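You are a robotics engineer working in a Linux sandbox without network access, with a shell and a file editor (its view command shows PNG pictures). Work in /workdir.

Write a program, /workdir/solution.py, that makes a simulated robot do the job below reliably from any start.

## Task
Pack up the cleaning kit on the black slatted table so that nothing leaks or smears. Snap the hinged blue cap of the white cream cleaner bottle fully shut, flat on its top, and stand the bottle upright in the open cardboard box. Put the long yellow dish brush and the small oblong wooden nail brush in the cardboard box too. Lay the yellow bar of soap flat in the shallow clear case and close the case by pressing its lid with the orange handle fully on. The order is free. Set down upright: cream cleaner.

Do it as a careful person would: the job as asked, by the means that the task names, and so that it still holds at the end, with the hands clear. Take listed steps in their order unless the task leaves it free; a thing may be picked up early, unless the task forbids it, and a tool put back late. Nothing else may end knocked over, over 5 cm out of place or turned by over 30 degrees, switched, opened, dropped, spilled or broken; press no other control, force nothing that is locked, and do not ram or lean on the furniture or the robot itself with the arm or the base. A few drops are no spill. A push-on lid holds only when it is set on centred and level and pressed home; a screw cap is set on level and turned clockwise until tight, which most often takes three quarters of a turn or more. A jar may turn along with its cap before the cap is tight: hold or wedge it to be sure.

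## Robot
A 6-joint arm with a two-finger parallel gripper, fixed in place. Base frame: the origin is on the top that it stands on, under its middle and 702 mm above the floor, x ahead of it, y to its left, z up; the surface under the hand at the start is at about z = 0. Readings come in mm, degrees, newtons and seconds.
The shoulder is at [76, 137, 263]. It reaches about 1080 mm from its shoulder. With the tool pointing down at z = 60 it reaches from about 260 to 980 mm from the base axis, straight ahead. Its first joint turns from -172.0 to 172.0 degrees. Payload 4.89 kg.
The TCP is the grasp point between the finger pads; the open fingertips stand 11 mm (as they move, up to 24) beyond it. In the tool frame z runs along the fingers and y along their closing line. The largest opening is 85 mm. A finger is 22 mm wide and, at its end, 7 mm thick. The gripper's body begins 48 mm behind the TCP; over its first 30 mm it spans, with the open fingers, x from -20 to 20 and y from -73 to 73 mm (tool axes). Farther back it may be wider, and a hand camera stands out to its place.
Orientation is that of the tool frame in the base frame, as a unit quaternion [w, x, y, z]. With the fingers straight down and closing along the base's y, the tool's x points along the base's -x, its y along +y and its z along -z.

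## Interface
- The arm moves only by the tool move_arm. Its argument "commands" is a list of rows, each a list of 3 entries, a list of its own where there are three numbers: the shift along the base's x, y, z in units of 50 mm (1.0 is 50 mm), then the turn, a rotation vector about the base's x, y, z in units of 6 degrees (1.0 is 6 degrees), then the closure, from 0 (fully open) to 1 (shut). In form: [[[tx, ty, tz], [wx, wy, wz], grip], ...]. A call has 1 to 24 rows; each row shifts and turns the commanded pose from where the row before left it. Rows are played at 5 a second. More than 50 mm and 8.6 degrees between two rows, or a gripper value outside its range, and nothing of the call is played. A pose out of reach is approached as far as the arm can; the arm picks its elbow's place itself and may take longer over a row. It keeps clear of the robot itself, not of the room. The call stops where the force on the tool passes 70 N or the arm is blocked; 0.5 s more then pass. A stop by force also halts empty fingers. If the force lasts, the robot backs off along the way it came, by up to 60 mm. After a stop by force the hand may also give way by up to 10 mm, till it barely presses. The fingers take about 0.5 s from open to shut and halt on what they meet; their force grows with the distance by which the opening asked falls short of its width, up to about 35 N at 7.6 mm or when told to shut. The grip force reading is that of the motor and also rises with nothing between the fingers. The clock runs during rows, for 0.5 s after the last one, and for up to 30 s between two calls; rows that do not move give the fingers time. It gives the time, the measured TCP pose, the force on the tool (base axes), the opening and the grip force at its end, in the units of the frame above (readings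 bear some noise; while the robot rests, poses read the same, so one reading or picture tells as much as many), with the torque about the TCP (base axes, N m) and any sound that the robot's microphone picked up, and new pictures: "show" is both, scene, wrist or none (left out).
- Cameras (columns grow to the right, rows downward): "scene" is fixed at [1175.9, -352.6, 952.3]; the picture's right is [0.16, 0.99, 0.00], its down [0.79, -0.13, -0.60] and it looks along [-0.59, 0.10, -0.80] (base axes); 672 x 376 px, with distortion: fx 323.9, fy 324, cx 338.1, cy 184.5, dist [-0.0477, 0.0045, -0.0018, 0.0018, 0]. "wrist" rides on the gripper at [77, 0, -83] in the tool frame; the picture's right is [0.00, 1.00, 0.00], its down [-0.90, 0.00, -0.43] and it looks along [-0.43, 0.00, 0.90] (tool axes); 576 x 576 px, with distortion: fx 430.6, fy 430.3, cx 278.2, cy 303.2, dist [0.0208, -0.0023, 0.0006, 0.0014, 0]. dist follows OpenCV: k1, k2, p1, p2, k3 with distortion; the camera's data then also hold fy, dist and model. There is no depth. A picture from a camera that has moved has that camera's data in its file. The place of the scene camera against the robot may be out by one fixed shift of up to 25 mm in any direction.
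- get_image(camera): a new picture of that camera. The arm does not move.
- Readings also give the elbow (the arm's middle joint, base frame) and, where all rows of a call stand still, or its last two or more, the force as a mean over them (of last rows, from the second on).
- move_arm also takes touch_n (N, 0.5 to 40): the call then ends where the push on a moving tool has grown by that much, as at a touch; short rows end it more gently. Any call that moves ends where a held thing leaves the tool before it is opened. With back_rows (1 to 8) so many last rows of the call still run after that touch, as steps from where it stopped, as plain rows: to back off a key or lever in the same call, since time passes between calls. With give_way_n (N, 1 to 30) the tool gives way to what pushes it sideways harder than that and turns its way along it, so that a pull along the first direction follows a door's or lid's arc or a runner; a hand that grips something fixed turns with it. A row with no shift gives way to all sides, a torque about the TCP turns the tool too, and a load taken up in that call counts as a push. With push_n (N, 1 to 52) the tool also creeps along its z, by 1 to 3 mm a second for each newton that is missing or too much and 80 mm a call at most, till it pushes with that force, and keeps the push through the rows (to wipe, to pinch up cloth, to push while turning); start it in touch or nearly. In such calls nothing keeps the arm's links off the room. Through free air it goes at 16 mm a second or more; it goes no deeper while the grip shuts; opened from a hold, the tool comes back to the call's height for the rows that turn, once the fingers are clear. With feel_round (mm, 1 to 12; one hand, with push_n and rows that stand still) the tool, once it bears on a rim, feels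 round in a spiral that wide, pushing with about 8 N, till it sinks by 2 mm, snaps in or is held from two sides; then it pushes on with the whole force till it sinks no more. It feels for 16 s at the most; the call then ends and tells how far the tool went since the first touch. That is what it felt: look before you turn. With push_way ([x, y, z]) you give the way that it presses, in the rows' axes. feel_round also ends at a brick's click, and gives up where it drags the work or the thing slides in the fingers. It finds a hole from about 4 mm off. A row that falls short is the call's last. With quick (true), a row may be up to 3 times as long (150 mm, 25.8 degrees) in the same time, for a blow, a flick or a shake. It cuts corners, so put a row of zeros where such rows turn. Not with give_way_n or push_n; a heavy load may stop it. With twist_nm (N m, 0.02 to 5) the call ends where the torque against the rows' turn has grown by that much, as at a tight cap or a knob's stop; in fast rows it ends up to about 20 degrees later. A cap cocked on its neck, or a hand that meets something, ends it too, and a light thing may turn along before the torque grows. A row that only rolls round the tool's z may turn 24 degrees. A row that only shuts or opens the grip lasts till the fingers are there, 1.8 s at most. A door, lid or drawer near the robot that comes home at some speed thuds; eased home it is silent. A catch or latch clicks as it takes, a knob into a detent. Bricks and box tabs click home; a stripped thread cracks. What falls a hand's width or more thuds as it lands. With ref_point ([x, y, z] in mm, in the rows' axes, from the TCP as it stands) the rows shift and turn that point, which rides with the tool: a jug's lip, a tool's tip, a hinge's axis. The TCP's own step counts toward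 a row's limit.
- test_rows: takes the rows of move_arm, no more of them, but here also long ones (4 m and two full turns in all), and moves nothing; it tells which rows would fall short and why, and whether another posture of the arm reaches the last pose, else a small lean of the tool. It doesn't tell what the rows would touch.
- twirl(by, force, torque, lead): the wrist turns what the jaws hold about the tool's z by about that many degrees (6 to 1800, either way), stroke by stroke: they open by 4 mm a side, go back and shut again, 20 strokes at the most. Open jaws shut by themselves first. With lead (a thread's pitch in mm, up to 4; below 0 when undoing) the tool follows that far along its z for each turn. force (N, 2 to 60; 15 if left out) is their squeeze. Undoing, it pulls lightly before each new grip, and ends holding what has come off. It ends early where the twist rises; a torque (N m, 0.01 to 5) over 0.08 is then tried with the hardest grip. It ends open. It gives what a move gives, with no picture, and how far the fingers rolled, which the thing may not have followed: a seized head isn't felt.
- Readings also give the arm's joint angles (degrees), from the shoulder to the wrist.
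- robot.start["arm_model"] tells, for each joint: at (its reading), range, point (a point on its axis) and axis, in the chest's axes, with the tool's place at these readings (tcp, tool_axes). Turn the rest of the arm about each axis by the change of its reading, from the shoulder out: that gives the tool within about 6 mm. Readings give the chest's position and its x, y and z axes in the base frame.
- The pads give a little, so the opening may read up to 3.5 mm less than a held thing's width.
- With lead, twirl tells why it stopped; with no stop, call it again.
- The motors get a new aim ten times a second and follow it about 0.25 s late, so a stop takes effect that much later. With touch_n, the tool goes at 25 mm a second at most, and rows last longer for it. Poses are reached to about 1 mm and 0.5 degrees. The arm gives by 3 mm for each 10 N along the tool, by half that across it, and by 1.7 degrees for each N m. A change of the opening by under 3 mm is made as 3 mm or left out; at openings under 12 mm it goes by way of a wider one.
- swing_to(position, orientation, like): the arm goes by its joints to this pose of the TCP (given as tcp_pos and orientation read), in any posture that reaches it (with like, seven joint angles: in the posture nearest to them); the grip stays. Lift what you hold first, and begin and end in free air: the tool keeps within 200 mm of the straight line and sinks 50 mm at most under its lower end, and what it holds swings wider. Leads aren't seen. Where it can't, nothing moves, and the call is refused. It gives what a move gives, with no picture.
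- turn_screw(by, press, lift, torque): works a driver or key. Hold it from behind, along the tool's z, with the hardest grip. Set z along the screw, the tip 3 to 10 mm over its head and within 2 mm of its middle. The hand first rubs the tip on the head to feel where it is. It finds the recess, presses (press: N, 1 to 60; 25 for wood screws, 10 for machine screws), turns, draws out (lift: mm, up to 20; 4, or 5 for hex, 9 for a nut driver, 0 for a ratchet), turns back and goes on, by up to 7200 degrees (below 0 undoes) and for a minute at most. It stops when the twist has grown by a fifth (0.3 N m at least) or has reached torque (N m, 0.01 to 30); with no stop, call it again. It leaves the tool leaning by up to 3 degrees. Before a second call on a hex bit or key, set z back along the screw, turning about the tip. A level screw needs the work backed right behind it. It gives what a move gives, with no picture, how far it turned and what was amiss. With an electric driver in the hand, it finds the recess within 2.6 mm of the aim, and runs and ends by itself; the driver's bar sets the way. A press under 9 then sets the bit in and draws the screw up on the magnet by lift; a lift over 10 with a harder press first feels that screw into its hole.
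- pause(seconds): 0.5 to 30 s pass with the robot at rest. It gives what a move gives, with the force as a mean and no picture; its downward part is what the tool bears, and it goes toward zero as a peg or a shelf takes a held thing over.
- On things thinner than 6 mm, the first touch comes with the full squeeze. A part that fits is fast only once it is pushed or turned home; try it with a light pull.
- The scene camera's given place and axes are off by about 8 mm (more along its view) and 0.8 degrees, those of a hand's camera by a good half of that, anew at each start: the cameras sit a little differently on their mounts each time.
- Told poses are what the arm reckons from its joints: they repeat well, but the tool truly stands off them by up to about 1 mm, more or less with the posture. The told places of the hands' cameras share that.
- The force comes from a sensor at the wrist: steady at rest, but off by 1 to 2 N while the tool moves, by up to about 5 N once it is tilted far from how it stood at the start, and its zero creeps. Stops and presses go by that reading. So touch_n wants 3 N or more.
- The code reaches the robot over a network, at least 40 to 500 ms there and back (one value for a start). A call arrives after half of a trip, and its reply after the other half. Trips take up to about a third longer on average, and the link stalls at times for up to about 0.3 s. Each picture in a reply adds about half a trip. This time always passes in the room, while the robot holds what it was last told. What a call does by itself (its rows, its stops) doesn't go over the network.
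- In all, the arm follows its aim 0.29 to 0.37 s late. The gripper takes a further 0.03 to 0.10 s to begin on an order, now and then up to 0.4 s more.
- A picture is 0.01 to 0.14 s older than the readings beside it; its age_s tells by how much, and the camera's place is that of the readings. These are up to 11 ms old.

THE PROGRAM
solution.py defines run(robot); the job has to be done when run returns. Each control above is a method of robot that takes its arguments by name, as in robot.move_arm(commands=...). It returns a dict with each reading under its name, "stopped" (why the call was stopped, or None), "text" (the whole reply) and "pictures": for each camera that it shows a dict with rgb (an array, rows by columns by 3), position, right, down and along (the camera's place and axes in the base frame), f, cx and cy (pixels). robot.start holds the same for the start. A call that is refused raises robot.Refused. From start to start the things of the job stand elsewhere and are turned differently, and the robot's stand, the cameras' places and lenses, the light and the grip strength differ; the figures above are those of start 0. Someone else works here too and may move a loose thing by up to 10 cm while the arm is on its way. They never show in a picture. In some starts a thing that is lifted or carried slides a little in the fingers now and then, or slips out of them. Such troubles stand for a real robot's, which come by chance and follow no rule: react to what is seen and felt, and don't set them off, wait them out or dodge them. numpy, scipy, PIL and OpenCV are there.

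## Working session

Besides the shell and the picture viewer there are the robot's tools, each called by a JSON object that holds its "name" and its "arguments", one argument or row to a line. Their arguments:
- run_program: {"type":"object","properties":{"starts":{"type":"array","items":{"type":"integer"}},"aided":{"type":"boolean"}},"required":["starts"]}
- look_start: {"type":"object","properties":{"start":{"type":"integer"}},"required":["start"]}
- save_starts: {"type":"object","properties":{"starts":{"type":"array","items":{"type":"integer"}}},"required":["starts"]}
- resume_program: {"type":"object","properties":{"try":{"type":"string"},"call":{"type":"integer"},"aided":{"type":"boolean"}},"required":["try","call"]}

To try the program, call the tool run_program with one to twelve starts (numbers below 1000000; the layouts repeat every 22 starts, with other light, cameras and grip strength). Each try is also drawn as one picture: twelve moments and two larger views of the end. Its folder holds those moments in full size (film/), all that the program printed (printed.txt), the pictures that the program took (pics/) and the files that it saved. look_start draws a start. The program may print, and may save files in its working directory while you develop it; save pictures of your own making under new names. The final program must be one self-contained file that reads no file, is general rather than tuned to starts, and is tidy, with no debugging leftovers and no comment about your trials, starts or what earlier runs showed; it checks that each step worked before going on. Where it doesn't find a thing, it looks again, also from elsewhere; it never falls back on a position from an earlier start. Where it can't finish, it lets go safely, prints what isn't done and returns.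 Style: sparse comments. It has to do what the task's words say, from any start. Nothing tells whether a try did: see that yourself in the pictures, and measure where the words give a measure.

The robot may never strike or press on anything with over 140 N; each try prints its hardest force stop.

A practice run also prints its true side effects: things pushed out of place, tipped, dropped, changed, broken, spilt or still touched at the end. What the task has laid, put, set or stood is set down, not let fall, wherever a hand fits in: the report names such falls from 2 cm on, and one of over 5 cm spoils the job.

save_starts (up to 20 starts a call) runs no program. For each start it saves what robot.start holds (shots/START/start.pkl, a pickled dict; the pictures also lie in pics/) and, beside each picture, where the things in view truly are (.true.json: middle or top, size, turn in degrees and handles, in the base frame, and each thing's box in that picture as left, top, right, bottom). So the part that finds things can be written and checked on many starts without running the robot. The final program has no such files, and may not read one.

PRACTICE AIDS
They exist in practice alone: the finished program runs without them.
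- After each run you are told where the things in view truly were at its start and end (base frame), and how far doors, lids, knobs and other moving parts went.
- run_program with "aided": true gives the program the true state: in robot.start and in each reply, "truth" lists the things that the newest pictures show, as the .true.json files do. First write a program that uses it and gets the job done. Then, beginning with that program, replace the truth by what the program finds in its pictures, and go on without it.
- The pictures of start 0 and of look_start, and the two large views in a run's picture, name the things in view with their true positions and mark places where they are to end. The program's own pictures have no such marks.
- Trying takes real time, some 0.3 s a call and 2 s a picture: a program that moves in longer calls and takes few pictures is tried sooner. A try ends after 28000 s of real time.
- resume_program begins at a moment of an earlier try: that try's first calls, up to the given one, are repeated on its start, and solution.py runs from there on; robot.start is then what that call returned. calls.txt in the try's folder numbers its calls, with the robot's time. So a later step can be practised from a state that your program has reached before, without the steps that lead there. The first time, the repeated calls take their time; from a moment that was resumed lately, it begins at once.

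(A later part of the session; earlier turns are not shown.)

{"name": "run_program", "arguments": {
  "starts": [114,115,116,117,118,119,120,121,122,123,124]
}}

```text
start 114: the program ran to its end; ended at 783 s after 341 calls; force stops 0; side effects: none; picture: runs/036_start114/film.png
truly, at the start (base frame, mm): cream cleaner flip lid middle [543.0, 9.0, 224.0], turned to 110.0 degrees (shut 0.0, open 150.0); cream cleaner middle [520.0, 30.0, 103.0], turned -132.0 degrees; carton top [824.0, -85.0, 6.0], turned -54.0 degrees; dish brush middle [267.0, -404.0, 20.0], turned 139.0 degrees; dispatch carton middle [823.0, -89.0, 65.0], turned -54.0 degrees; nail brush middle [437.0, -143.0, 17.0], turned -66.0 degrees; bar of soap middle [331.0, -264.0, 15.0], turned 44.0 degrees; clear case top [649.0, -305.0, 4.0], turned 158.0 degrees; clear case middle [649.0, -305.0, 17.0], turned 158.0 degrees
truly, at the end (base frame, mm): cream cleaner flip lid middle [765.0, -83.0, 216.0], turned to -0.0 degrees (shut 0.0, open 150.0); cream cleaner middle [764.0, -83.0, 109.0], turned 118.0 degrees; carton top [824.0, -85.0, 6.0], turned -54.0 degrees; dish brush middle [845.0, -71.0, 26.0], turned 134.0 degrees; dispatch carton middle [823.0, -88.0, 65.0], turned -54.0 degrees; nail brush middle [851.0, -161.0, 23.0], turned -31.0 degrees; bar of soap middle [649.0, -306.0, 19.0], turned 8.0 degrees; clear case top [644.0, -302.0, 4.0], turned 158.0 degrees; clear case middle [644.0, -302.0, 17.0], turned 158.0 degrees; clear case lid middle [643.0, -304.0, 35.0], turned -22.0 degrees; case handle middle [638.0, -319.0, 43.0], turned to 0.5 degrees (shut 0.0, open 180.0); utensil crock middle [1047.0, -240.0, 80.0], turned -45.0 degrees
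truly, parts that move: cream cleaner flip lid turns from 0 (shut) to 150 (open) degrees: 110 at the start, 0 to 110 on the way, -0 at the end; case handle turns from 0 (shut) to 180 (open) degrees: -0 at the start, -0 to 1.9 on the way, 0.5 at the end
Setback in closing the case: the lid did not snap on
The cleaning kit is packed.

start 115: the program ran to its end; ended at 455 s after 185 calls; force stops 0; side effects: none; picture: runs/036_start115/film.png
truly, at the start (base frame, mm): cream cleaner flip lid middle [463.0, -43.0, 224.0], turned to 110.0 degrees (shut 0.0, open 150.0); cream cleaner middle [438.0, -60.0, 103.0], turned -56.0 degrees; carton top [765.0, 6.0, 6.0], turned 146.0 degrees; dish brush middle [245.0, -386.0, 20.0], turned 180.0 degrees; dispatch carton middle [765.0, 9.0, 65.0], turned 146.0 degrees; nail brush middle [582.0, -248.0, 17.0], turned 72.0 degrees; bar of soap middle [465.0, -296.0, 15.0], turned -130.0 degrees; clear case top [710.0, -375.0, 4.0], turned 64.0 degrees; clear case middle [710.0, -375.0, 17.0], turned 64.0 degrees; laundry brush middle [363.0, 167.0, 36.0], turned 50.0 degrees; laundry brush sleeve middle [362.0, 165.0, 16.0]; laundry brush middle [364.0, 169.0, 12.0], turned 47.0 degrees; ladle sleeve middle [334.0, 231.0, 9.0]; flat brush middle [340.0, 57.0, 13.0], turned 34.0 degrees; shoe brush sleeve middle [498.0, 248.0, 12.0]; flat brush sleeve middle [338.0, 55.0, 8.0]
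truly, at the end (base frame, mm): cream cleaner flip lid middle [725.0, -12.0, 216.0], turned to -0.0 degrees (shut 0.0, open 150.0); cream cleaner middle [725.0, -11.0, 109.0], turned -60.0 degrees; carton top [765.0, 6.0, 6.0], turned 146.0 degrees; dish brush middle [775.0, 42.0, 26.0], turned 156.0 degrees; dispatch carton middle [765.0, 9.0, 65.0], turned 146.0 degrees; nail brush middle [817.0, -57.0, 23.0], turned -11.0 degrees; bar of soap middle [709.0, -375.0, 19.0], turned -146.0 degrees; clear case top [709.0, -376.0, 4.0], turned 64.0 degrees; clear case middle [709.0, -376.0, 17.0], turned 64.0 degrees
truly, parts that move: cream cleaner flip lid turns from 0 (shut) to 150 (open) degrees: 110 at the start, -0 to 110 on the way, -0 at the end; case handle turns from 0 (shut) to 180 (open) degrees: -0 at the start, -0 to 0.7 on the way, 0.4 at the end
The cleaning kit is packed.

start 116: the program ran to its end; ended at 528 s after 202 calls; force stops 0; side effects: none; picture: runs/036_start116/film.png
truly, at the start (base frame, mm): cream cleaner flip lid middle [559.0, -4.0, 224.0], turned to 110.0 degrees (shut 0.0, open 150.0); cream cleaner middle [540.0, 20.0, 103.0], turned -142.0 degrees; carton top [806.0, -85.0, 6.0], turned -45.0 degrees; dish brush middle [280.0, -393.0, 20.0], turned -53.0 degrees; dispatch carton middle [806.0, -88.0, 65.0], turned -45.0 degrees; nail brush middle [423.0, -112.0, 17.0], turned 28.0 degrees; bar of soap middle [372.0, -259.0, 15.0], turned -155.0 degrees; clear case top [635.0, -345.0, 4.0], turned 151.0 degrees; clear case middle [635.0, -345.0, 17.0], turned 151.0 degrees
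truly, at the end (base frame, mm): cream cleaner flip lid middle [729.0, -75.0, 216.0], turned to -0.0 degrees (shut 0.0, open 150.0); cream cleaner middle [729.0, -75.0, 109.0], turned 144.0 degrees; carton top [806.0, -85.0, 6.0], turned -45.0 degrees; dish brush middle [812.0, -58.0, 26.0], turned -32.0 degrees; dispatch carton middle [806.0, -88.0, 65.0], turned -45.0 degrees; nail brush middle [845.0, -162.0, 23.0], turned -23.0 degrees; bar of soap middle [636.0, -345.0, 19.0], turned -179.0 degrees; clear case top [635.0, -346.0, 4.0], turned 150.0 degrees; clear case middle [635.0, -346.0, 17.0], turned 150.0 degrees; clear case lid middle [634.0, -348.0, 35.0], turned -30.0 degrees; case handle middle [627.0, -362.0, 43.0], turned to 0.5 degrees (shut 0.0, open 180.0); utensil crock middle [1047.0, -240.0, 80.0], turned -45.0 degrees
truly, parts that move: cream cleaner flip lid turns from 0 (shut) to 150 (open) degrees: 110 at the start, -0 to 110 on the way, -0 at the end; case handle turns from 0 (shut) to 180 (open) degrees: -0 at the start, -0 to 0.8 on the way, 0.5 at the end
Setback in laying the soap in the case: stopped in row 5: the held thing left the tool; the commanded pose is now the measured one
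The cleaning kit is packed.

start 117: the program ran to its end; ended at 565 s after 233 calls; force stops 0; side effects: none; picture: runs/036_start117/film.png
truly, at the start (base frame, mm): cream cleaner flip lid middle [518.0, 90.0, 224.0], turned to 110.0 degrees (shut 0.0, open 150.0); cream cleaner middle [549.0, 86.0, 103.0], turned 84.0 degrees; carton top [793.0, -12.0, 6.0], turned -39.0 degrees; dish brush middle [344.0, -372.0, 20.0], turned -112.0 degrees; dispatch carton middle [793.0, -16.0, 65.0], turned -39.0 degrees; nail brush middle [647.0, -412.0, 17.0], turned 148.0 degrees; bar of soap middle [452.0, -214.0, 15.0], turned 141.0 degrees; clear case top [707.0, -283.0, 4.0], turned -45.0 degrees; clear case middle [707.0, -283.0, 17.0], turned -45.0 degrees; laundry brush middle [399.0, 202.0, 36.0], turned 50.0 degrees; flat brush middle [376.0, 92.0, 13.0], turned 34.0 degrees; flat brush sleeve middle [373.0, 91.0, 8.0]; laundry brush sleeve middle [397.0, 201.0, 16.0]; flat brush middle [373.0, 91.0, 4.0], turned 33.0 degrees; laundry brush middle [399.0, 205.0, 12.0], turned 47.0 degrees; shoe brush middle [549.0, 275.0, 11.0], turned 35.0 degrees
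truly, at the end (base frame, mm): cream cleaner flip lid middle [734.0, -28.0, 216.0], turned to -0.0 degrees (shut 0.0, open 150.0); cream cleaner middle [733.0, -29.0, 109.0], turned 135.0 degrees; carton top [793.0, -12.0, 6.0], turned -39.0 degrees; dish brush middle [799.0, 12.0, 26.0], turned -27.0 degrees; dispatch carton middle [793.0, -16.0, 65.0], turned -39.0 degrees; nail brush middle [837.0, -85.0, 23.0], turned 164.0 degrees; bar of soap middle [707.0, -283.0, 19.0], turned 165.0 degrees; clear case top [707.0, -284.0, 4.0], turned -45.0 degrees; clear case middle [707.0, -284.0, 17.0], turned -45.0 degrees; case handle middle [695.0, -296.0, 47.0], turned to 15.3 degrees (shut 0.0, open 180.0); clear case lid middle [706.0, -285.0, 35.0], turned -45.0 degrees
truly, parts that move: cream cleaner flip lid turns from 0 (shut) to 150 (open) degrees: 110 at the start, -0 to 110 on the way, -0 at the end; case handle turns from 0 (shut) to 180 (open) degrees: -0 at the start, -0 to 17.5 on the way, 15.3 at the end
Setback in closing the case: the lid has tipped in the fingers
The cleaning kit is packed.

start 118: the program ran to its end; ended at 458 s after 187 calls; force stops 0; side effects: none; picture: runs/036_start118/film.png
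truly, at the start (base frame, mm): cream cleaner flip lid middle [389.0, 5.0, 224.0], turned to 110.0 degrees (shut 0.0, open 150.0); cream cleaner middle [393.0, -25.0, 103.0], turned 7.0 degrees; dish brush middle [166.0, -373.0, 20.0], turned 141.0 degrees; dispatch carton middle [764.0, -15.0, 65.0], turned 128.0 degrees; nail brush middle [356.0, -281.0, 17.0], turned 54.0 degrees; bar of soap middle [496.0, -174.0, 15.0], turned 72.0 degrees; clear case top [672.0, -318.0, 4.0], turned -45.0 degrees; clear case middle [672.0, -318.0, 17.0], turned -45.0 degrees
truly, at the end (base frame, mm): cream cleaner flip lid middle [706.0, -2.0, 216.0], turned to -0.0 degrees (shut 0.0, open 150.0); cream cleaner middle [706.0, -2.0, 109.0], turned -24.0 degrees; carton top [763.0, -19.0, 6.0], turned 128.0 degrees; dish brush middle [792.0, 3.0, 26.0], turned 136.0 degrees; dispatch carton middle [764.0, -15.0, 65.0], turned 128.0 degrees; nail brush middle [794.0, -94.0, 23.0], turned -29.0 degrees; bar of soap middle [672.0, -317.0, 19.0], turned 105.0 degrees; clear case top [672.0, -318.0, 4.0], turned -45.0 degrees; clear case middle [672.0, -318.0, 17.0], turned -45.0 degrees; clear case lid middle [670.0, -319.0, 35.0], turned -45.0 degrees; case handle middle [659.0, -331.0, 43.0], turned to 0.7 degrees (shut 0.0, open 180.0)
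truly, parts that move: cream cleaner flip lid turns from 0 (shut) to 150 (open) degrees: 110 at the start, -0 to 110 on the way, -0 at the end; case handle turns from 0 (shut) to 180 (open) degrees: -0 at the start, -0 to 1.1 on the way, 0.7 at the end
The cleaning kit is packed.

start 119: the program ran to its end; ended at 492 s after 183 calls; force stops 1, the hardest at 70 N; side effects: none; picture: runs/036_start119/film.png
truly, at the start (base frame, mm): cream cleaner flip lid middle [570.0, -40.0, 224.0], turned to 110.0 degrees (shut 0.0, open 150.0); cream cleaner middle [598.0, -29.0, 103.0], turned 111.0 degrees; carton top [806.0, -155.0, 6.0], turned -45.0 degrees; dish brush middle [181.0, -376.0, 20.0], turned 82.0 degrees; dispatch carton middle [806.0, -159.0, 65.0], turned -45.0 degrees; nail brush middle [450.0, -377.0, 17.0], turned 140.0 degrees; bar of soap middle [448.0, -203.0, 15.0], turned -39.0 degrees; clear case top [679.0, -332.0, 4.0], turned -43.0 degrees; clear case middle [679.0, -332.0, 17.0], turned -43.0 degrees
truly, at the end (base frame, mm): cream cleaner flip lid middle [761.0, -164.0, 216.0], turned to -0.0 degrees (shut 0.0, open 150.0); cream cleaner middle [761.0, -164.0, 109.0], turned 103.0 degrees; carton top [806.0, -155.0, 6.0], turned -45.0 degrees; dish brush middle [823.0, -120.0, 26.0], turned 138.0 degrees; dispatch carton middle [806.0, -159.0, 65.0], turned -45.0 degrees; nail brush middle [845.0, -227.0, 23.0], turned 157.0 degrees; bar of soap middle [679.0, -332.0, 19.0], turned -14.0 degrees; clear case top [679.0, -333.0, 4.0], turned -44.0 degrees; clear case middle [679.0, -333.0, 17.0], turned -44.0 degrees; clear case lid middle [677.0, -335.0, 35.0], turned -44.0 degrees; case handle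 middle [667.0, -347.0, 43.0], turned to 0.6 degrees (shut 0.0, open 180.0); utensil crock middle [1047.0, -311.0, 80.0], turned -45.0 degrees
truly, parts that move: cream cleaner flip lid turns from 0 (shut) to 150 (open) degrees: 110 at the start, -0 to 110 on the way, -0 at the end; case handle turns from 0 (shut) to 180 (open) degrees: -0 at the start, -0 to 0.6 on the way, 0.6 at the end
The cleaning kit is packed.

start 120: the program ran to its end; ended at 455 s after 184 calls; force stops 0; side effects: none; picture: runs/036_start120/film.png
truly, at the start (base frame, mm): cream cleaner flip lid middle [459.0, -64.0, 224.0], turned to 110.0 degrees (shut 0.0, open 150.0); cream cleaner middle [480.0, -85.0, 103.0], turned 44.0 degrees; carton top [762.0, 31.0, 6.0], turned -44.0 degrees; dish brush middle [293.0, -399.0, 20.0], turned -43.0 degrees; dispatch carton middle [762.0, 28.0, 65.0], turned -44.0 degrees; nail brush middle [458.0, -276.0, 17.0], turned -144.0 degrees; bar of soap middle [397.0, -167.0, 15.0], turned -130.0 degrees; clear case top [720.0, -389.0, 4.0], turned -41.0 degrees; clear case middle [720.0, -389.0, 17.0], turned -41.0 degrees
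truly, at the end (base frame, mm): cream cleaner flip lid middle [685.0, 38.0, 216.0], turned to -0.0 degrees (shut 0.0, open 150.0); cream cleaner middle [685.0, 38.0, 109.0], turned -45.0 degrees; carton top [762.0, 32.0, 6.0], turned -44.0 degrees; dish brush middle [770.0, 55.0, 26.0], turned -32.0 degrees; dispatch carton middle [762.0, 28.0, 65.0], turned -44.0 degrees; nail brush middle [802.0, -41.0, 23.0], turned 159.0 degrees; bar of soap middle [720.0, -389.0, 19.0], turned -71.0 degrees; clear case top [720.0, -389.0, 4.0], turned -41.0 degrees; clear case middle [720.0, -389.0, 17.0], turned -41.0 degrees
truly, parts that move: cream cleaner flip lid turns from 0 (shut) to 150 (open) degrees: 110 at the start, -0 to 110 on the way, -0 at the end; case handle turns from 0 (shut) to 180 (open) degrees: -0 at the start, -0 to 0.5 on the way, 0.3 at the end
The cleaning kit is packed.

start 121: the program ran to its end; ended at 533 s after 184 calls; force stops 0; side effects: none; picture: runs/036_start121/film.png
truly, at the start (base frame, mm): cream cleaner flip lid middle [653.0, -70.0, 224.0], turned to 110.0 degrees (shut 0.0, open 150.0); cream cleaner middle [682.0, -61.0, 103.0], turned 106.0 degrees; carton top [972.0, -136.0, 6.0], turned -38.0 degrees; dish brush middle [465.0, -486.0, 20.0], turned 84.0 degrees; dispatch carton middle [972.0, -140.0, 65.0], turned -38.0 degrees; nail brush middle [412.0, -296.0, 17.0], turned 136.0 degrees; bar of soap middle [574.0, -218.0, 15.0], turned -176.0 degrees; clear case top [808.0, -340.0, 4.0], turned -32.0 degrees; clear case middle [808.0, -340.0, 17.0], turned -32.0 degrees
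truly, at the end (base frame, mm): cream cleaner flip lid middle [878.0, -122.0, 216.0], turned to -0.0 degrees (shut 0.0, open 150.0); cream cleaner middle [878.0, -121.0, 109.0], turned -37.0 degrees; carton top [972.0, -136.0, 6.0], turned -38.0 degrees; dish brush middle [985.0, -102.0, 26.0], turned 150.0 degrees; dispatch carton middle [972.0, -139.0, 65.0], turned -38.0 degrees; nail brush middle [999.0, -195.0, 23.0], turned -172.0 degrees; bar of soap middle [808.0, -341.0, 19.0], turned 178.0 degrees; clear case top [809.0, -340.0, 4.0], turned -32.0 degrees; clear case middle [809.0, -340.0, 17.0], turned -32.0 degrees; clear case lid middle [807.0, -342.0, 35.0], turned -32.0 degrees; case handle middle [799.0, -355.0, 43.0], turned to 0.4 degrees (shut 0.0, open 180.0)
truly, parts that move: cream cleaner flip lid turns from 0 (shut) to 150 (open) degrees: 110 at the start, -0 to 110 on the way, -0 at the end; case handle turns from 0 (shut) to 180 (open) degrees: -0 at the start, -0 to 0.8 on the way, 0.4 at the end
The cleaning kit is packed.

start 122: the program ran to its end; ended at 526 s after 207 calls; force stops 0; side effects: none; picture: runs/036_start122/film.png
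truly, at the start (base frame, mm): cream cleaner flip lid middle [475.0, 37.0, 224.0], turned to 110.0 degrees (shut 0.0, open 150.0); cream cleaner middle [498.0, 17.0, 103.0], turned 48.0 degrees; carton top [882.0, -71.0, 6.0], turned -55.0 degrees; dish brush middle [398.0, -419.0, 20.0], turned 157.0 degrees; dispatch carton middle [881.0, -74.0, 65.0], turned -55.0 degrees; nail brush middle [488.0, -287.0, 17.0], turned -170.0 degrees; bar of soap middle [401.0, -220.0, 15.0], turned 84.0 degrees; clear case top [742.0, -318.0, 4.0], turned -45.0 degrees; clear case middle [742.0, -318.0, 17.0], turned -45.0 degrees
truly, at the end (base frame, mm): cream cleaner flip lid middle [837.0, -87.0, 216.0], turned to -0.0 degrees (shut 0.0, open 150.0); cream cleaner middle [837.0, -86.0, 109.0], turned -52.0 degrees; carton top [882.0, -71.0, 6.0], turned -55.0 degrees; dish brush middle [895.0, -47.0, 26.0], turned -43.0 degrees; dispatch carton middle [881.0, -74.0, 65.0], turned -55.0 degrees; nail brush middle [898.0, -157.0, 23.0], turned -100.0 degrees; bar of soap middle [741.0, -318.0, 19.0], turned 105.0 degrees; clear case top [742.0, -319.0, 4.0], turned -45.0 degrees; clear case middle [742.0, -319.0, 17.0], turned -45.0 degrees; clear case lid middle [740.0, -320.0, 35.0], turned -45.0 degrees; case handle middle [729.0, -332.0, 43.0], turned to 0.4 degrees (shut 0.0, open 180.0); utensil crock middle [1117.0, -240.0, 80.0], turned -45.0 degrees
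truly, parts that move: cream cleaner flip lid turns from 0 (shut) to 150 (open) degrees: 110 at the start, -0 to 110 on the way, -0 at the end; case handle turns from 0 (shut) to 180 (open) degrees: -0 at the start, -0 to 0.8 on the way, 0.4 at the end
Setback in packing the nail brush: the nail brush is not where it was
The cleaning kit is packed.

start 123: the program ran to its end; ended at 504 s after 207 calls; force stops 0; side effects: none; picture: runs/036_start123/film.png
truly, at the start (base frame, mm): cream cleaner flip lid middle [695.0, -46.0, 224.0], turned to 110.0 degrees (shut 0.0, open 150.0); cream cleaner middle [722.0, -60.0, 103.0], turned 62.0 degrees; carton top [994.0, -113.0, 6.0], turned -42.0 degrees; dish brush middle [287.0, -345.0, 20.0], turned -170.0 degrees; dispatch carton middle [993.0, -117.0, 65.0], turned -42.0 degrees; nail brush middle [400.0, -521.0, 17.0], turned 100.0 degrees; bar of soap middle [580.0, -309.0, 15.0], turned 20.0 degrees; clear case top [859.0, -340.0, 4.0], turned -37.0 degrees; clear case middle [859.0, -340.0, 17.0], turned -37.0 degrees
truly, at the end (base frame, mm): cream cleaner flip lid middle [907.0, -85.0, 216.0], turned to -0.0 degrees (shut 0.0, open 150.0); cream cleaner middle [907.0, -86.0, 109.0], turned 138.0 degrees; carton top [994.0, -113.0, 6.0], turned -42.0 degrees; dish brush middle [1010.0, -77.0, 26.0], turned 139.0 degrees; dispatch carton middle [993.0, -117.0, 65.0], turned -42.0 degrees; nail brush middle [1015.0, -175.0, 23.0], turned 3.0 degrees; bar of soap middle [858.0, -340.0, 19.0], turned -7.0 degrees; clear case top [858.0, -340.0, 4.0], turned -37.0 degrees; clear case middle [858.0, -340.0, 17.0], turned -37.0 degrees; clear case lid middle [857.0, -342.0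, 35.0], turned -37.0 degrees; case handle middle [848.0, -355.0, 42.0], turned to 0.1 degrees (shut 0.0, open 180.0); utensil crock middle [1188.0, -311.0, 80.0], turned -45.0 degrees
truly, parts that move: cream cleaner flip lid turns from 0 (shut) to 150 (open) degrees: 110 at the start, -0 to 110 on the way, -0 at the end; case handle turns from 0 (shut) to 180 (open) degrees: -0 at the start, -0 to 0.5 on the way, 0.1 at the end
Setback in laying the soap in the case: the soap is not where it was
The cleaning kit is packed.

start 124: the program ran to its end; ended at 466 s after 188 calls; force stops 0; side effects: none; picture: runs/036_start124/film.png
truly, at the start (base frame, mm): cream cleaner flip lid middle [572.0, -114.0, 224.0], turned to 110.0 degrees (shut 0.0, open 150.0); cream cleaner middle [549.0, -95.0, 103.0], turned -130.0 degrees; dish brush middle [297.0, -318.0, 20.0], turned 125.0 degrees; dispatch carton middle [959.0, -137.0, 65.0], turned 42.0 degrees; nail brush middle [483.0, -473.0, 17.0], turned 169.0 degrees; bar of soap middle [492.0, -250.0, 15.0], turned 120.0 degrees; clear case top [813.0, -400.0, 4.0], turned 132.0 degrees; clear case middle [813.0, -400.0, 17.0], turned 132.0 degrees
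truly, at the end (base frame, mm): cream cleaner flip lid middle [861.0, -156.0, 216.0], turned to -0.0 degrees (shut 0.0, open 150.0); cream cleaner middle [861.0, -156.0, 109.0], turned -140.0 degrees; carton top [955.0, -137.0, 6.0], turned 42.0 degrees; dish brush middle [973.0, -174.0, 26.0], turned -146.0 degrees; dispatch carton middle [959.0, -137.0, 65.0], turned 42.0 degrees; nail brush middle [995.0, -63.0, 23.0], turned -162.0 degrees; bar of soap middle [814.0, -400.0, 19.0], turned 102.0 degrees; clear case top [813.0, -401.0, 4.0], turned 132.0 degrees; clear case middle [813.0, -401.0, 17.0], turned 132.0 degrees; clear case lid middle [812.0, -402.0, 35.0], turned -48.0 degrees; case handle middle [800.0, -413.0, 43.0], turned to 0.5 degrees (shut 0.0, open 180.0)
truly, parts that move: cream cleaner flip lid turns from 0 (shut) to 150 (open) degrees: 110 at the start, -0 to 110 on the way, -0 at the end; case handle turns from 0 (shut) to 180 (open) degrees: -0 at the start, -0 to 0.6 on the way, 0.5 at the end
The cleaning kit is packed.
```

View /workdir/runs/036_start114/film.png

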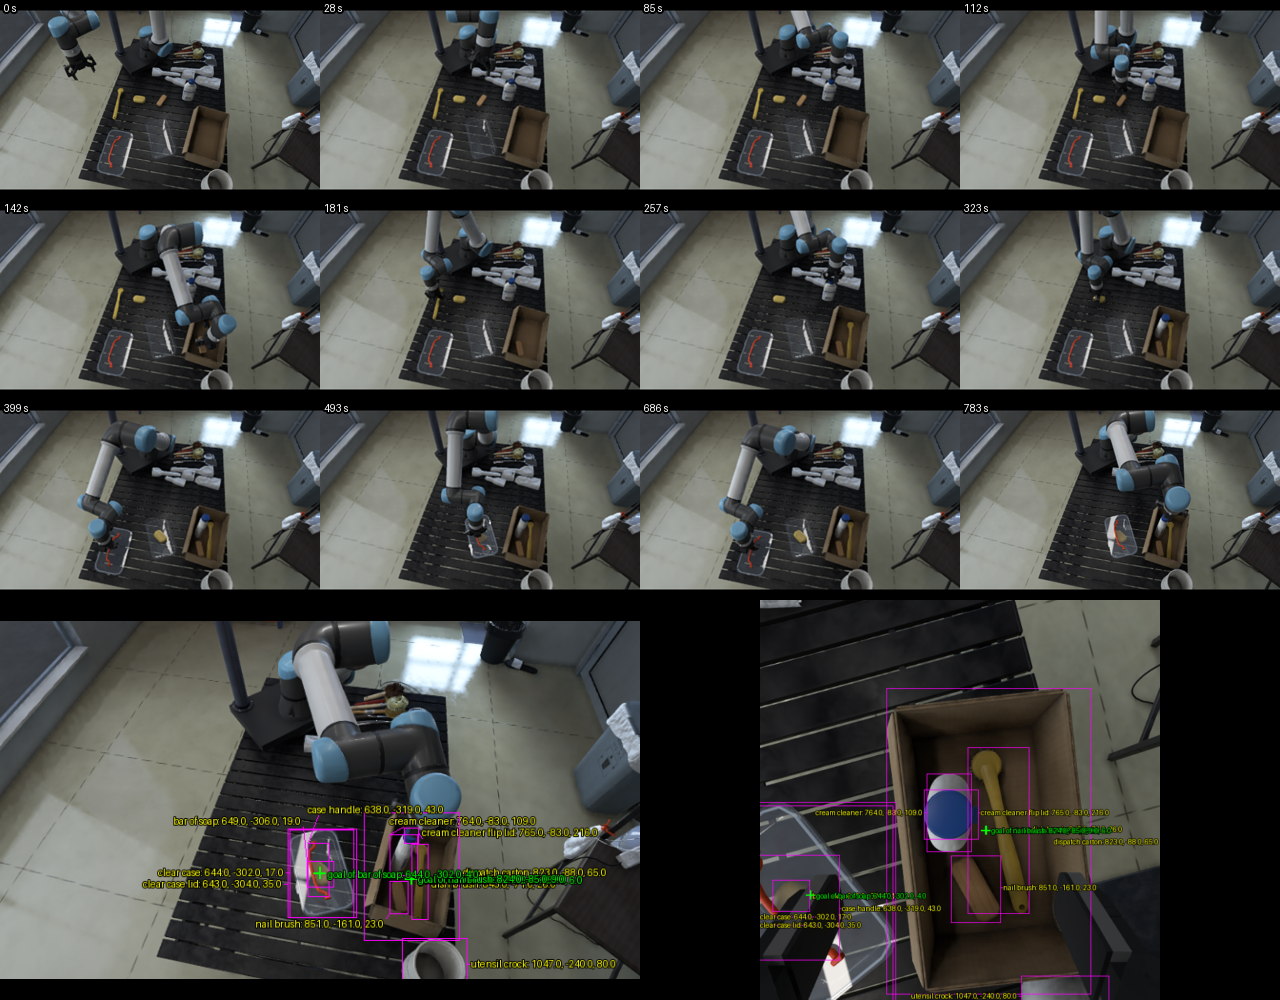

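View /workdir/runs/036_start117/film.png

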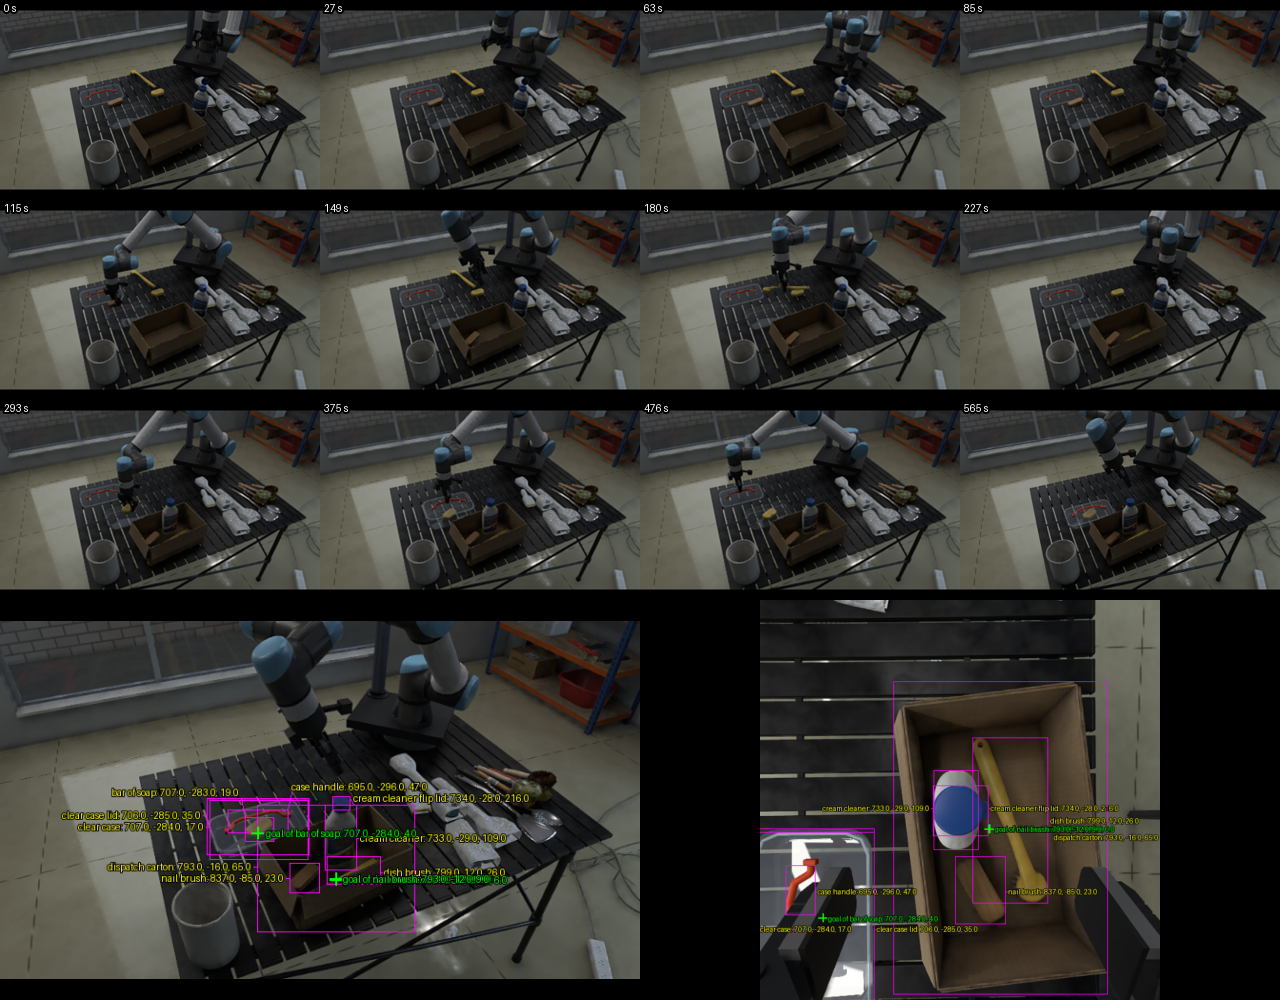

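```bash
cd /workdir && head -5 runs/036_start119/calls.txt | cut -c1-300; grep -n -i "stop\|70 N" runs/036_start119/calls.txt | cut -c1-300 | head -40
```

```text
1 5.5 s move_arm
2 9.6 s move_arm
3 15.9 s move_arm
4 17.7 s move_arm
5 20.9 s move_arm
```

```bash
cd /workdir/w && wc -l p?.py && cat p5.py
```

```text
  338 p1.py
  174 p2.py
  405 p3.py
  251 p4.py
  521 p5.py
   11 pl.py
 1700 total

# ---------------------------------------------------------------- the job

# bearing and distance of the place looked at, the camera's distance from it, the tool's yaw and pitch
SURVEY = [(-62, 440, 590, -150, 22), (-47, 790, 600, -90, 18), (-25, 920, 620, -30, 5), (-3, 880, 640, 0, 5),
          (0, 520, 600, 60, 22), (-18, 500, 520, 110, 15), (-16, 470, 470, 40, 25), (-16, 470, 470, -50, 0),
          (-25, 520, 470, -140, 25)]
WIDER_SURVEY = [(-85, 450, 560, -120, 15), (-65, 720, 560, -65, 15), (-40, 1020, 640, -40, -5), (-15, 1080, 640, -15, -10),
                (15, 850, 600, 15, 10), (30, 480, 560, 30, 22), (-5, 330, 560, 80, 25), (-33, 650, 620, 20, 22)]
TABLE_MIDDLE, TABLE_REACH = (600.0, -220.0), 640.0
STRAY = 290.0       # how far a thing may have rolled
# height of what is looked at, and the camera's distance from it
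CLOSE_LOOK = {"box": (100, 400), "bottle": (207, 240), "lid": (14, 330), "soap": (15, 390),
              "dish brush": (20, 390), "nail brush": (25, 390), "case": (34, 330)}


def view_pose(point, distance, yaw, pitch):
    axes, tilt = tool_axes([0, 0, 0, yaw, pitch, 0]), math.radians(CAMERA_TILT)
    return make_pose(point - axes @ (CAMERA_AT + distance * np.array([-math.sin(tilt), 0, math.cos(tilt)])), yaw, pitch)


def directions(points, origin):
    return (points - origin) / np.linalg.norm(points - origin, axis=-1, keepdims=True)


class Worker:
    """Keeps track of the things, looks for them, and takes and puts them."""

    def __init__(self, robot):
        self.arm, self.eye = Arm(robot), Eye()
        self.known, self.home = {}, {}
        self.hold = None
        self.unsettled = set()      # things that were taken and not yet set down in their places
        self.shunned = []           # where a thing lay, and a grasp that failed there
        self.doubts = []            # what was missed, and where

    def blocks(self, *without):
        without += (self.hold.name,) if self.hold else ()
        return STAND + [b for name, spot in self.known.items() if name not in without for b in blocks_of(name, spot)]

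    def hidden(self, *without):
        return [part for name, spot in self.known.items() if name not in without for part in solids_of(name, spot)]

    def balls(self):
        hand = hand_balls(self.arm.opening)
        return np.vstack([hand, self.hold.balls()]) if self.hold else hand

    def picture(self):
        if self.hold:
            self.known[self.hold.name] = self.hold.spot(self.arm.pose)
        return self.eye.take(self.arm.reply)

    def glance(self):
        self.arm.rest(show="wrist")
        return self.picture()

    def way_to(self, pose, lowest=200.0):
        sag = None
        if self.hold:
            lowest, sag = self.hold.handling.carried + self.hold.point[2], self.hold.handling.sag
        way, room = route(self.arm.pose, pose, self.balls(), self.blocks(), lowest, sag)
        if room < 0:
            raise Setback("there is no free way")
        return way

    def travel(self, *way):
        """Goes through the poses and takes a picture at the last."""
        self.arm.move(*way, speed=32.0 if self.hold else 47.0, rest=1, show="wrist")
        return self.picture()

    def go(self, pose, lowest=200.0):
        return self.travel(*self.way_to(pose, lowest))

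    # ---- looking

    def look(self, point, distance, yaw=None, pitch=25.0, lowest=200.0, unlike=()):
        """A picture of the point, from as near the wanted side and slope as the arm can get, and unlike other views."""
        if self.arm.opening < 80:
            self.arm.set_opening(85)
        yaw = self.arm.pose[3] if yaw is None else yaw
        back = -heading(bearing(np.subtract(point, SHOULDER)))
        options = choices((0, 40, 80, 160), (0, 50, 120), range(-180, 180, 30), sorted({pitch, 25, 15, 5, -5, -15, -25}))
        poses = np.array([view_pose(point + back * b, distance + d, yaw + t, p) for b, d, t, p in options])
        room = clearances(poses, self.balls(), self.blocks()).min(1)
        cost = 0.5 * options[:, 0] + 0.15 * options[:, 1] + np.abs(options[:, 3] - pitch) + 0.5 * np.maximum(60 - room, 0)
        cost += 0.07 * np.abs(options[:, 2]) + 0.03 * np.abs(poses[:, 3] - self.arm.pose[3])
        sights = directions(poses[:, :3] + tool_axes(poses) @ CAMERA_AT, point)
        for view in unlike:
            cost += 300 * np.maximum(0.5 - np.linalg.norm(sights - directions(view.at, point), axis=1), 0)
        if "box" in self.known and lowest < 300:
            line = point + sights[:, None] * np.arange(30, 200, 10)[:, None]
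            sides = walls(self.known["box"], BOX_INSIDE, (315, 195), BOX_TOP)
            cost += 70 * (gaps(line, np.zeros(line.shape[1]), sides).min(1) < 4)
        cost[(room < 15) | (posture(poses)["slack"] < 6)] = np.inf
        for k in [k for k in np.argsort(cost)[:36:3] if np.isfinite(cost[k])]:
            way, room = route(self.arm.pose, poses[k], self.balls(), self.blocks(), lowest)
            if room >= 0:
                return self.travel(*way)
        raise Setback("that place cannot be looked at")

    def survey(self, stations):
        views = [self.look(radius * heading(angle), *stance, lowest=330) for angle, radius, *stance in stations]
        self.eye.calibrate()
        return views

    def search(self, name, views, centre, reach):
        """The thing, if it stands or lies as usual."""
        floor = floor_under([*centre[:2], 0], self.known) if reach < TABLE_REACH else 0.0
        if name == "box":
            return find_box(views, centre, reach, self.hidden(name))
        if name == "bottle":
            return find_bottle(views, centre, reach, floor)
        if name == "lid":
            return find_lid(views, centre, reach)
        if name == "case":
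            return find_case(views, centre, reach, self.hidden(name), self.known.get(name))
        return find_loose(name, views, centre, reach, self.hidden(name, "lid"), floor)

    def search_anyhow(self, name, views, centre, reach):
        spot = find_fallen(name, views, centre, reach, self.hidden(name, "lid"), self.blocks(name)) if name in HANDLING else None
        return levelled(name, spot, self.known) if spot else self.search(name, views, centre, reach)

    def take_stock(self):
        views = []
        for stations in (SURVEY, WIDER_SURVEY):
            if len(self.known) < len(CLOSE_LOOK):
                views += self.survey(stations)
                self.eye.balance(views[:len(SURVEY)])
                for name in CLOSE_LOOK:
                    spot = self.known.get(name) or self.search(name, views, TABLE_MIDDLE, TABLE_REACH)
                    if spot:
                        self.known[name] = spot
        self.home = dict(self.known)
        self.eye.clutter = find_clutter(views, TABLE_MIDDLE, TABLE_REACH, self.hidden())

    def look_closely(self, name):
        height, distance = CLOSE_LOOK[name]
        for _ in range(3):
            point = self.known[name].point * [1, 1, 0] + height * UP
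            spot = self.search(name, [self.look(point, distance)], point, 290)
            if spot is None:
                break
            self.known[name] = spot
            if apart(spot.point, point) < 30:
                return True
        return False

    def look_round(self, name, spot):
        for distance in (440, 600, 440):
            point = middle_of(name, spot) * [1, 1, 0] + 30 * UP
            views = []
            for _ in range(3):
                views.append(self.look(point, distance + 70 * (name == "bottle"), lowest=270, unlike=views))
            seen = self.search_anyhow(name, views, point, 0.65 * distance)
            if seen and distance < 500 and apart(middle_of(name, seen), point) < 90:
                self.known[name] = seen
                return True
            if not seen and distance > 500:
                break
            spot = seen or spot
        return False

    def find(self, name):
        """Where the thing is now: by a close look, else by looks from all round, else by a survey of the table."""
        last = self.known.get(name)
        if last:
            usual = name not in self.unsettled and last.tilt < 5
            if usual and self.look_closely(name) or self.look_round(name, last):
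                return self.known[name]
        for stations in (SURVEY, WIDER_SURVEY):
            views = self.survey(stations)
            spot = self.search(name, views, TABLE_MIDDLE, TABLE_REACH)
            if last and not spot:
                spot = self.search_anyhow(name, views, last.point, STRAY)
            if spot and self.look_round(name, spot):
                return self.known[name]
        raise Setback(f"the {name} was not found")

    def still_there(self, name, view, within):
        """The thing as the view shows it, if that is about where it was."""
        spot = self.known[name]
        level = np.vstack(parts_of(name, spot))[:, 2].min()
        now = fit_shape(name, [view], [spot], [p for p in self.hidden(name, "lid") if p[:, 2].max() > level], x=3, y=3, yaw=3)
        slack = 1.6 if name in self.unsettled else 1.0
        # the ends of the dish brush may lie outside the picture
        shift = (now.point - spot.point) @ turned(spot.yaw) * [0.4 if name == "dish brush" else 1, 1, 0]
        near = np.linalg.norm(shift) < within * slack and (name == "bottle" or abs(wrap(now.yaw - spot.yaw)) < 12 * slack)
        return now if near and now.score > 0.4 / slack else None

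    def doubt(self, name, where):
        """A setback, unless the thing was missed just so before and has since been found in the same place."""
        if not any(name == other and np.linalg.norm(where - there) < 10 for other, there in self.doubts):
            self.doubts.append((name, where))
            raise Setback(f"the {name} is not where it was")

    def confirm(self, name, view, within=8.0):
        if not self.still_there(name, view, within):
            self.doubt(name, view.at)

    # ---- taking and putting

    def obstacles(self, name):
        return self.blocks(name, *("case", "soap") * (name == "lid"))

    def grasp(self, name, pose, opening):
        arm = self.arm
        arm.set_opening(opening)
        self.confirm(name, self.go(shifted(pose, HOVER * UP)))
        blocked = arm.feel(shifted(pose, 14 * UP), force=4.0, speed=5.0)
        if not blocked:
            arm.settle(shifted(pose, 14 * UP))
            self.confirm(name, self.glance(), 10.0)
            if arm.feel(shifted(pose, -8 * UP * (name == "lid"))):
                blocked = arm.point[2] > pose[2] + 8
                arm.move(shifted(arm.pose, 1.3 * UP), rest=1)
        if not blocked:
            arm.set_opening(0)
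            self.unsettled.add(name)
        if blocked or not self.gripping(name):
            self.shunned.append((self.known[name].point, pose[:3]))
            raise Setback(f"the fingers met something at the {name}" if blocked else f"the grip is {arm.opening:.0f} mm wide")
        arm.loaded = True

    def gripping(self, name):
        return 0.45 * HANDLING[name].width < self.arm.opening < HANDLING[name].width + 6

    def pick(self, name):
        spot, handling = squared(name, self.known[name]), HANDLING[name]
        shunned = [point for place, point in self.shunned if apart(place, self.known[name].point) < 20]
        if name == "bottle" and spot.tilt > 25:
            way, upright = plan_raising(spot, self.known, self.obstacles(name))
            self.grasp(name, way[0], handling.width + 14 if len(shunned) % 2 else handling.opening)
            self.hold = Hold(name, upright, way[-1])
            self.arm.move(*way[1:], speed=10.0)
        else:
            self.grasp(name, *plan_grasp(name, spot, self.known, self.obstacles(name), shunned))
            self.hold = Hold(name, spot, self.arm.pose)
        self.arm.lift(40)

    def target_moved(self, view):
        """Whether the box, the case or the soap in the case is seen to have been moved."""
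        if self.hold.name == "lid":
            return agreement("soap", [view], self.known["soap"], parts_of("lid", self.known["lid"])) < 0.3
        if self.hold.name == "soap":
            return not rim_shows(view, self.known["case"], self.hidden())
        box, hidden = self.known["box"], self.hidden("box")
        now, covered = fit_shape("box", [view], [box], hidden, x=20, y=20), coverage(["box"], [view], hidden)
        return apart(now.point, box.point) > 25 and covered(now) - covered(box) > 5000

    def held_lid(self, view):
        lid = find_held_lid(view, self.known["lid"], Spot.of(self.arm.point, self.arm.axes))
        if lid.score > 0.6 and max(-lid.roll, abs(lid.pitch)) > 12:
            raise Setback("the lid has tipped in the fingers")
        return lid

    def bottle_slide(self, view):
        """How far the held bottle is seen to have slid down between the fingers."""
        held = self.known["bottle"]
        seen = fit_shape("bottle", [view], [replace(held, z=held.z - down) for down in range(0, 33, 3)], z=2)
        return held.z - seen.z if seen.score > 0.6 else 0.0

    def bring(self):
        """Carries what is held to above its place and returns the tool's pose there."""
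        name, handling = self.hold.name, self.hold.handling
        blocks = self.obstacles(name)
        pose, _ = best_place(self.hold, places(name, self.known, blocks), blocks, self.arm.pose)
        if pose is None:
            raise Setback(f"there is no room for the {name}")
        way = self.way_to(shifted(pose, handling.rise * UP))
        if name == "lid":
            # a tipped lid hangs low enough to sweep the case along
            for stage in sampled([self.arm.pose] + way, 60.0)[1:]:
                view = self.travel(stage)
                self.held_lid(view)
        else:
            view = self.travel(*way)
        if self.target_moved(view):
            self.doubt(f"{handling.target} for the {name}", self.known[handling.target].point)
        return pose

    def lower(self, pose, beyond=18.0):
        """Lowers what is held until it bears; returns how far above the pose that was."""
        force = 6.0 if self.hold.name == "bottle" else 3.0
        early = self.arm.feel(shifted(pose, 16 * UP), force=5.0, speed=5.0)
        if not early and not self.arm.feel(shifted(pose, -beyond * UP), force=force):
            raise Setback(f"nothing bears the {self.hold.name}")
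        return self.arm.point[2] - pose[2]

    def let_go(self, rise):
        name, arm = self.hold.name, self.arm
        spot = self.hold.spot(arm.pose)
        self.known[name] = spot if name == "lid" else Spot(spot.x, spot.y, spot.yaw, floor_under(spot.point, self.known))
        self.hold = None
        arm.release(RELEASE + 2)
        arm.lift(30, speed=8.0)
        arm.lift(rise - 30, speed=25.0, rest=1, show="wrist")
        return self.picture()

    def put_back(self):
        name, home = self.hold.name, self.home[self.hold.name]
        pose, above = self.hold.pose(home), 50 * UP
        if name == "lid":
            # it may hang on edge: it goes high and is laid down at a slant, so as to end handle up
            above = home.axes @ [0, 45, 135]
            self.arm.lift(max(pose[2] + above[2] - self.arm.point[2], 1))
        self.go(drawn_in(shifted(pose, above)))
        self.lower(pose, pose[2])
        self.let_go(HOVER)

    def put_down(self):
        self.lower(at_height(self.arm.pose, self.hold.point[2]), self.hold.point[2])
        self.let_go(HOVER)

    def recover(self):
        """Sets down what is held, notes what has fallen, and takes the hand clear."""
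        arm = self.arm
        for way_out in (self.put_back, self.put_back, self.put_down):
            with contextlib.suppress(Setback):
                arm.rest(3)
                if self.hold and self.gripping(self.hold.name):
                    way_out()
        if self.hold:
            spot = self.hold.spot(arm.pose)
            self.known[self.hold.name] = Spot(spot.x, spot.y, spot.yaw)
            self.hold = None
        with contextlib.suppress(Setback):
            arm.release(RELEASE)
            arm.lift(max(300 - arm.point[2], 10), speed=25.0)


class Job(Worker):
    def __init__(self, robot):
        super().__init__(robot)
        self.done = set()
        self.cap_height = None
        self.idle_push = 0.0

    def pack(self, name):
        self.find(HANDLING[name].target)
        spot = self.find(name)
        if name not in self.home or name not in self.unsettled and not floor_under(spot.point, self.known):
            self.home[name] = Spot(spot.x, spot.y, spot.yaw)
        if in_place(name, self.known):
            if name not in self.unsettled:
                return
            # what fell into its place gets one try at being set down properly
            self.unsettled.discard(name)
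        self.pick(name)
        high = self.lower(self.bring())
        if name == "bottle" and high > 14:
            high -= self.bottle_slide(self.glance())
        if high > (45 if name.endswith("brush") else 14):
            raise Setback(f"the {name} came to bear {high:.0f} mm too high")
        view = self.let_go(160.0 if name.endswith("brush") else HOVER)
        self.unsettled.discard(name)
        # unless its back is up, the nail brush cannot be told from the cardboard
        if name != "nail brush" or abs(spot.roll) < 45:
            self.known[name] = self.still_there(name, view, 20.0) or self.find(name)
        if not in_place(name, self.known):
            raise Setback(f"the {name} is not in its place")

    def plan_shutting(self, spot):
        """The closed fingers' way behind the flip lid and over it to above the cap's front."""
        hinge, ahead = spot.placed([-HINGE, 0, CAP_TOP]), heading(spot.yaw)

        def behind(swing):
            c, s, _ = heading(swing)
            return hinge + ahead * (34 * c - FLIP_THICKNESS * s - 7) + UP * (34 * s + FLIP_THICKNESS * c + 24)

        if spot.swing > 0:
            first = min(max(spot.swing, 50), 110)
            # the fingers rise as they meet the lid's edge, else it jams on them and the bottle tips
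            points = [behind(first) - (ahead + 0.9 * UP) * (17 + max(spot.swing - 110, 0) * 0.5)]
            points += [behind(swing) for swing in np.linspace(first, 12, 9)] + [hinge + 24 * ahead + 42 * UP]
        else:
            points = [spot.placed([0, 0, CAP_TOP + height]) for height in (52, 42)]
        points.insert(0, points[0] + 60 * UP)
        ways = [np.array([[*point, *make_pose(points[0], spot.yaw + turn, lean)[3:]] for point in points])
                for lean in (0, -10, 10, -20, 20) for turn in (-90, 90)]
        blocks = self.blocks("bottle")
        ways = [w for w in ways if clearances(w, hand_balls(0), blocks).min() > 5 and posture(w)["slack"].min() > 5]
        if not ways:
            raise Setback("the cap is out of reach")
        return min(ways, key=lambda w: 30 * abs(w[0, 4]) + abs(w[0, 3] - self.arm.pose[3]))

    def shut_cap(self):
        arm, spot = self.arm, self.find("bottle")
        if spot.tilt > 5 or "bottle" in self.done and not in_place("bottle", self.known):
            self.done.discard("bottle")
            self.pack("bottle")
            spot = self.find("bottle")
        way = self.plan_shutting(spot)
        arm.set_opening(0)
        self.confirm("bottle", self.go(way[0]), 6.0)
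        if arm.feel(way[1], speed=4.0):
            raise Setback("the fingers met something beside the cap")
        self.confirm("bottle", self.glance(), 6.0)
        arm.sounds = ""
        arm.move(*way[2:], speed=5.0, rest=1)
        self.known["bottle"] = replace(spot, swing=0.0)
        if not arm.feel(shifted(way[-1], -16 * UP), speed=1.0):
            raise Setback("the cap was not under the fingers")

        def height():
            return arm.point[2] - spot.z - CAP_TOP - fingertip(0) * abs(arm.axes[2, 2]) - 11 * abs(arm.axes[2, 0])

        if self.cap_height is None or height() > self.cap_height + 1:
            arm.press()
        shut, level = arm.snapped() or height() < FLIP_THICKNESS + 1.5, height()
        arm.lift(60)
        if not shut or self.find("bottle").swing > 0:
            raise Setback("the cap did not snap shut")
        self.cap_height = level

    def seat_lid(self, pose, aim):
        """Sets the lid down with its middle on the aim and presses it; tells whether it holds."""
        arm = self.arm
        arm.sounds = ""
        for _ in range(3):
            pose = shifted(pose, (aim - self.hold.spot(pose).point) * [1, 1, 0])
            above = at_height(pose, min(arm.point[2], pose[2] + 20))
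            if not arm.feel(at_height(pose, arm.point[2]), above, force=5.0, speed=5.0):
                arm.settle(above)
                if not arm.feel(shifted(pose, -14 * UP), speed=1.0):
                    raise Setback("nothing bears the lid")
            seen = self.held_lid(self.glance())
            if arm.snapped() or seen.score < 0.6 or apart(seen.point, aim) < 1.5:
                break
            self.hold = Hold("lid", replace(self.known["lid"], x=seen.x, y=seen.y, yaw=seen.yaw), arm.pose)
            arm.lift(8, speed=4.0)
        if arm.point[2] > pose[2] + 12:
            raise Setback("the lid does not come down on the case")
        arm.press()
        if arm.snapped():
            return True
        seated = arm.pose
        arm.lift(8, speed=2.0)
        laden = arm.push() < self.idle_push - 2.5
        return laden and arm.feel(shifted(seated, -6 * UP), speed=1.0)

    def fold_handle(self, lid):
        """Rolls the lid's raised handle down under the closed fingers."""
        arm = self.arm
        bar = lid.placed([turned(0, 0, -swing) @ [0, -BAR, 0] for swing in np.linspace(lid.swing, 0, 8)])
        poses = np.array([make_pose(bar[0] + 52 * UP, lid.yaw + turn) for turn in (-90, 90)])
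        pose = poses[clearances(poses, hand_balls(0), self.obstacles("lid")).min(1).argmax()]
        arm.set_opening(0)
        self.confirm("lid", self.go(pose))
        if not arm.feel(shifted(pose, -34 * UP), speed=1.5):
            raise Setback("the handle was not under the fingers")
        arm.move(*[shifted(arm.pose, point - bar[0]) for point in bar[1:]], speed=4.0)
        arm.lift(60)

    def measure_case(self):
        """Makes sure that the soap lies in the case, and takes the case's place from two opposite views."""
        self.eye.calibrate()
        case = self.find("case")
        self.find("soap")
        if not in_place("soap", self.known):
            self.done.discard("soap")
            raise Setback("the soap does not lie in the case")
        other = self.look(case.placed([0, 0, CASE_TOP]), CLOSE_LOOK["case"][1], self.arm.pose[3] + 180)
        again = self.search("case", [other], case.point, 290) or case
        self.known["case"] = Spot((case.x + again.x) / 2, (case.y + again.y) / 2, case.yaw + wrap(again.yaw - case.yaw, 180) / 2)

    def close_case(self):
        if "lid" not in self.unsettled or self.find("lid").z < PIVOT_ON_TABLE + 6:
            self.measure_case()
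        lid = self.find("lid")
        if lid.swing > 14:
            self.fold_handle(lid)
            lid = self.find("lid")
        if lid.swing > 30:
            raise Setback("the lid's handle stands up")
        if "lid" not in self.unsettled:
            self.home["lid"] = lid
        self.idle_push = self.arm.push()
        self.pick("lid")
        pose, case = self.bring(), self.known["case"]
        if not any(self.seat_lid(pose, case.placed([x, y, 0])) for x, y in ((0, 0), (0, 3), (0, -3), (3, 0), (-3, 0))):
            raise Setback("the lid did not snap on")
        if not self.still_there("lid", self.let_go(HOVER), 10.0):
            lid = self.find("lid")
            if abs(lid.z - PIVOT_ON_CASE) > 8 or lid.tilt > 5:
                raise Setback("the lid has not stayed on the case")

    def work(self):
        steps = {"cap": ("shutting the cap", self.shut_cap),
                 "nail brush": ("packing the nail brush", lambda: self.pack("nail brush")),
                 "dish brush": ("packing the dish brush", lambda: self.pack("dish brush")),
                 "bottle": ("standing the bottle in the box", lambda: self.pack("bottle")),
                 "soap": ("laying the soap in the case", lambda: self.pack("soap")),
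                 "lid": ("closing the case", self.close_case),
                 "check": ("making sure of the packed bottle and its cap", self.shut_cap)}
        for round_ in range(5):
            # once the bottle stands in the box, the hand has little room there
            brushes = {"nail brush", "dish brush"} if round_ < 2 else set()
            first = {"bottle": {"cap"} | brushes, "lid": {"soap"}, "check": {"bottle"}}
            for (name, (words, step)), _ in itertools.product(steps.items(), range(3)):
                if name not in self.done and first.get(name, set()) <= self.done:
                    try:
                        step()
                        self.done.add(name)
                    except Setback as setback:
                        print(f"Setback in {words}: {setback}")
                        self.recover()
        return [words for name, (words, _) in steps.items() if name not in self.done]


def run(robot):
    job = Job(robot)
    for _ in range(3):
        try:
            job.take_stock()
            break
        except Setback as setback:
            print(f"Setback in looking over the table: {setback}")
            job.recover()
    left = job.work()
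    job.recover()
    print("Not done: " + "; ".join(left) if left else "The cleaning kit is packed.")
```

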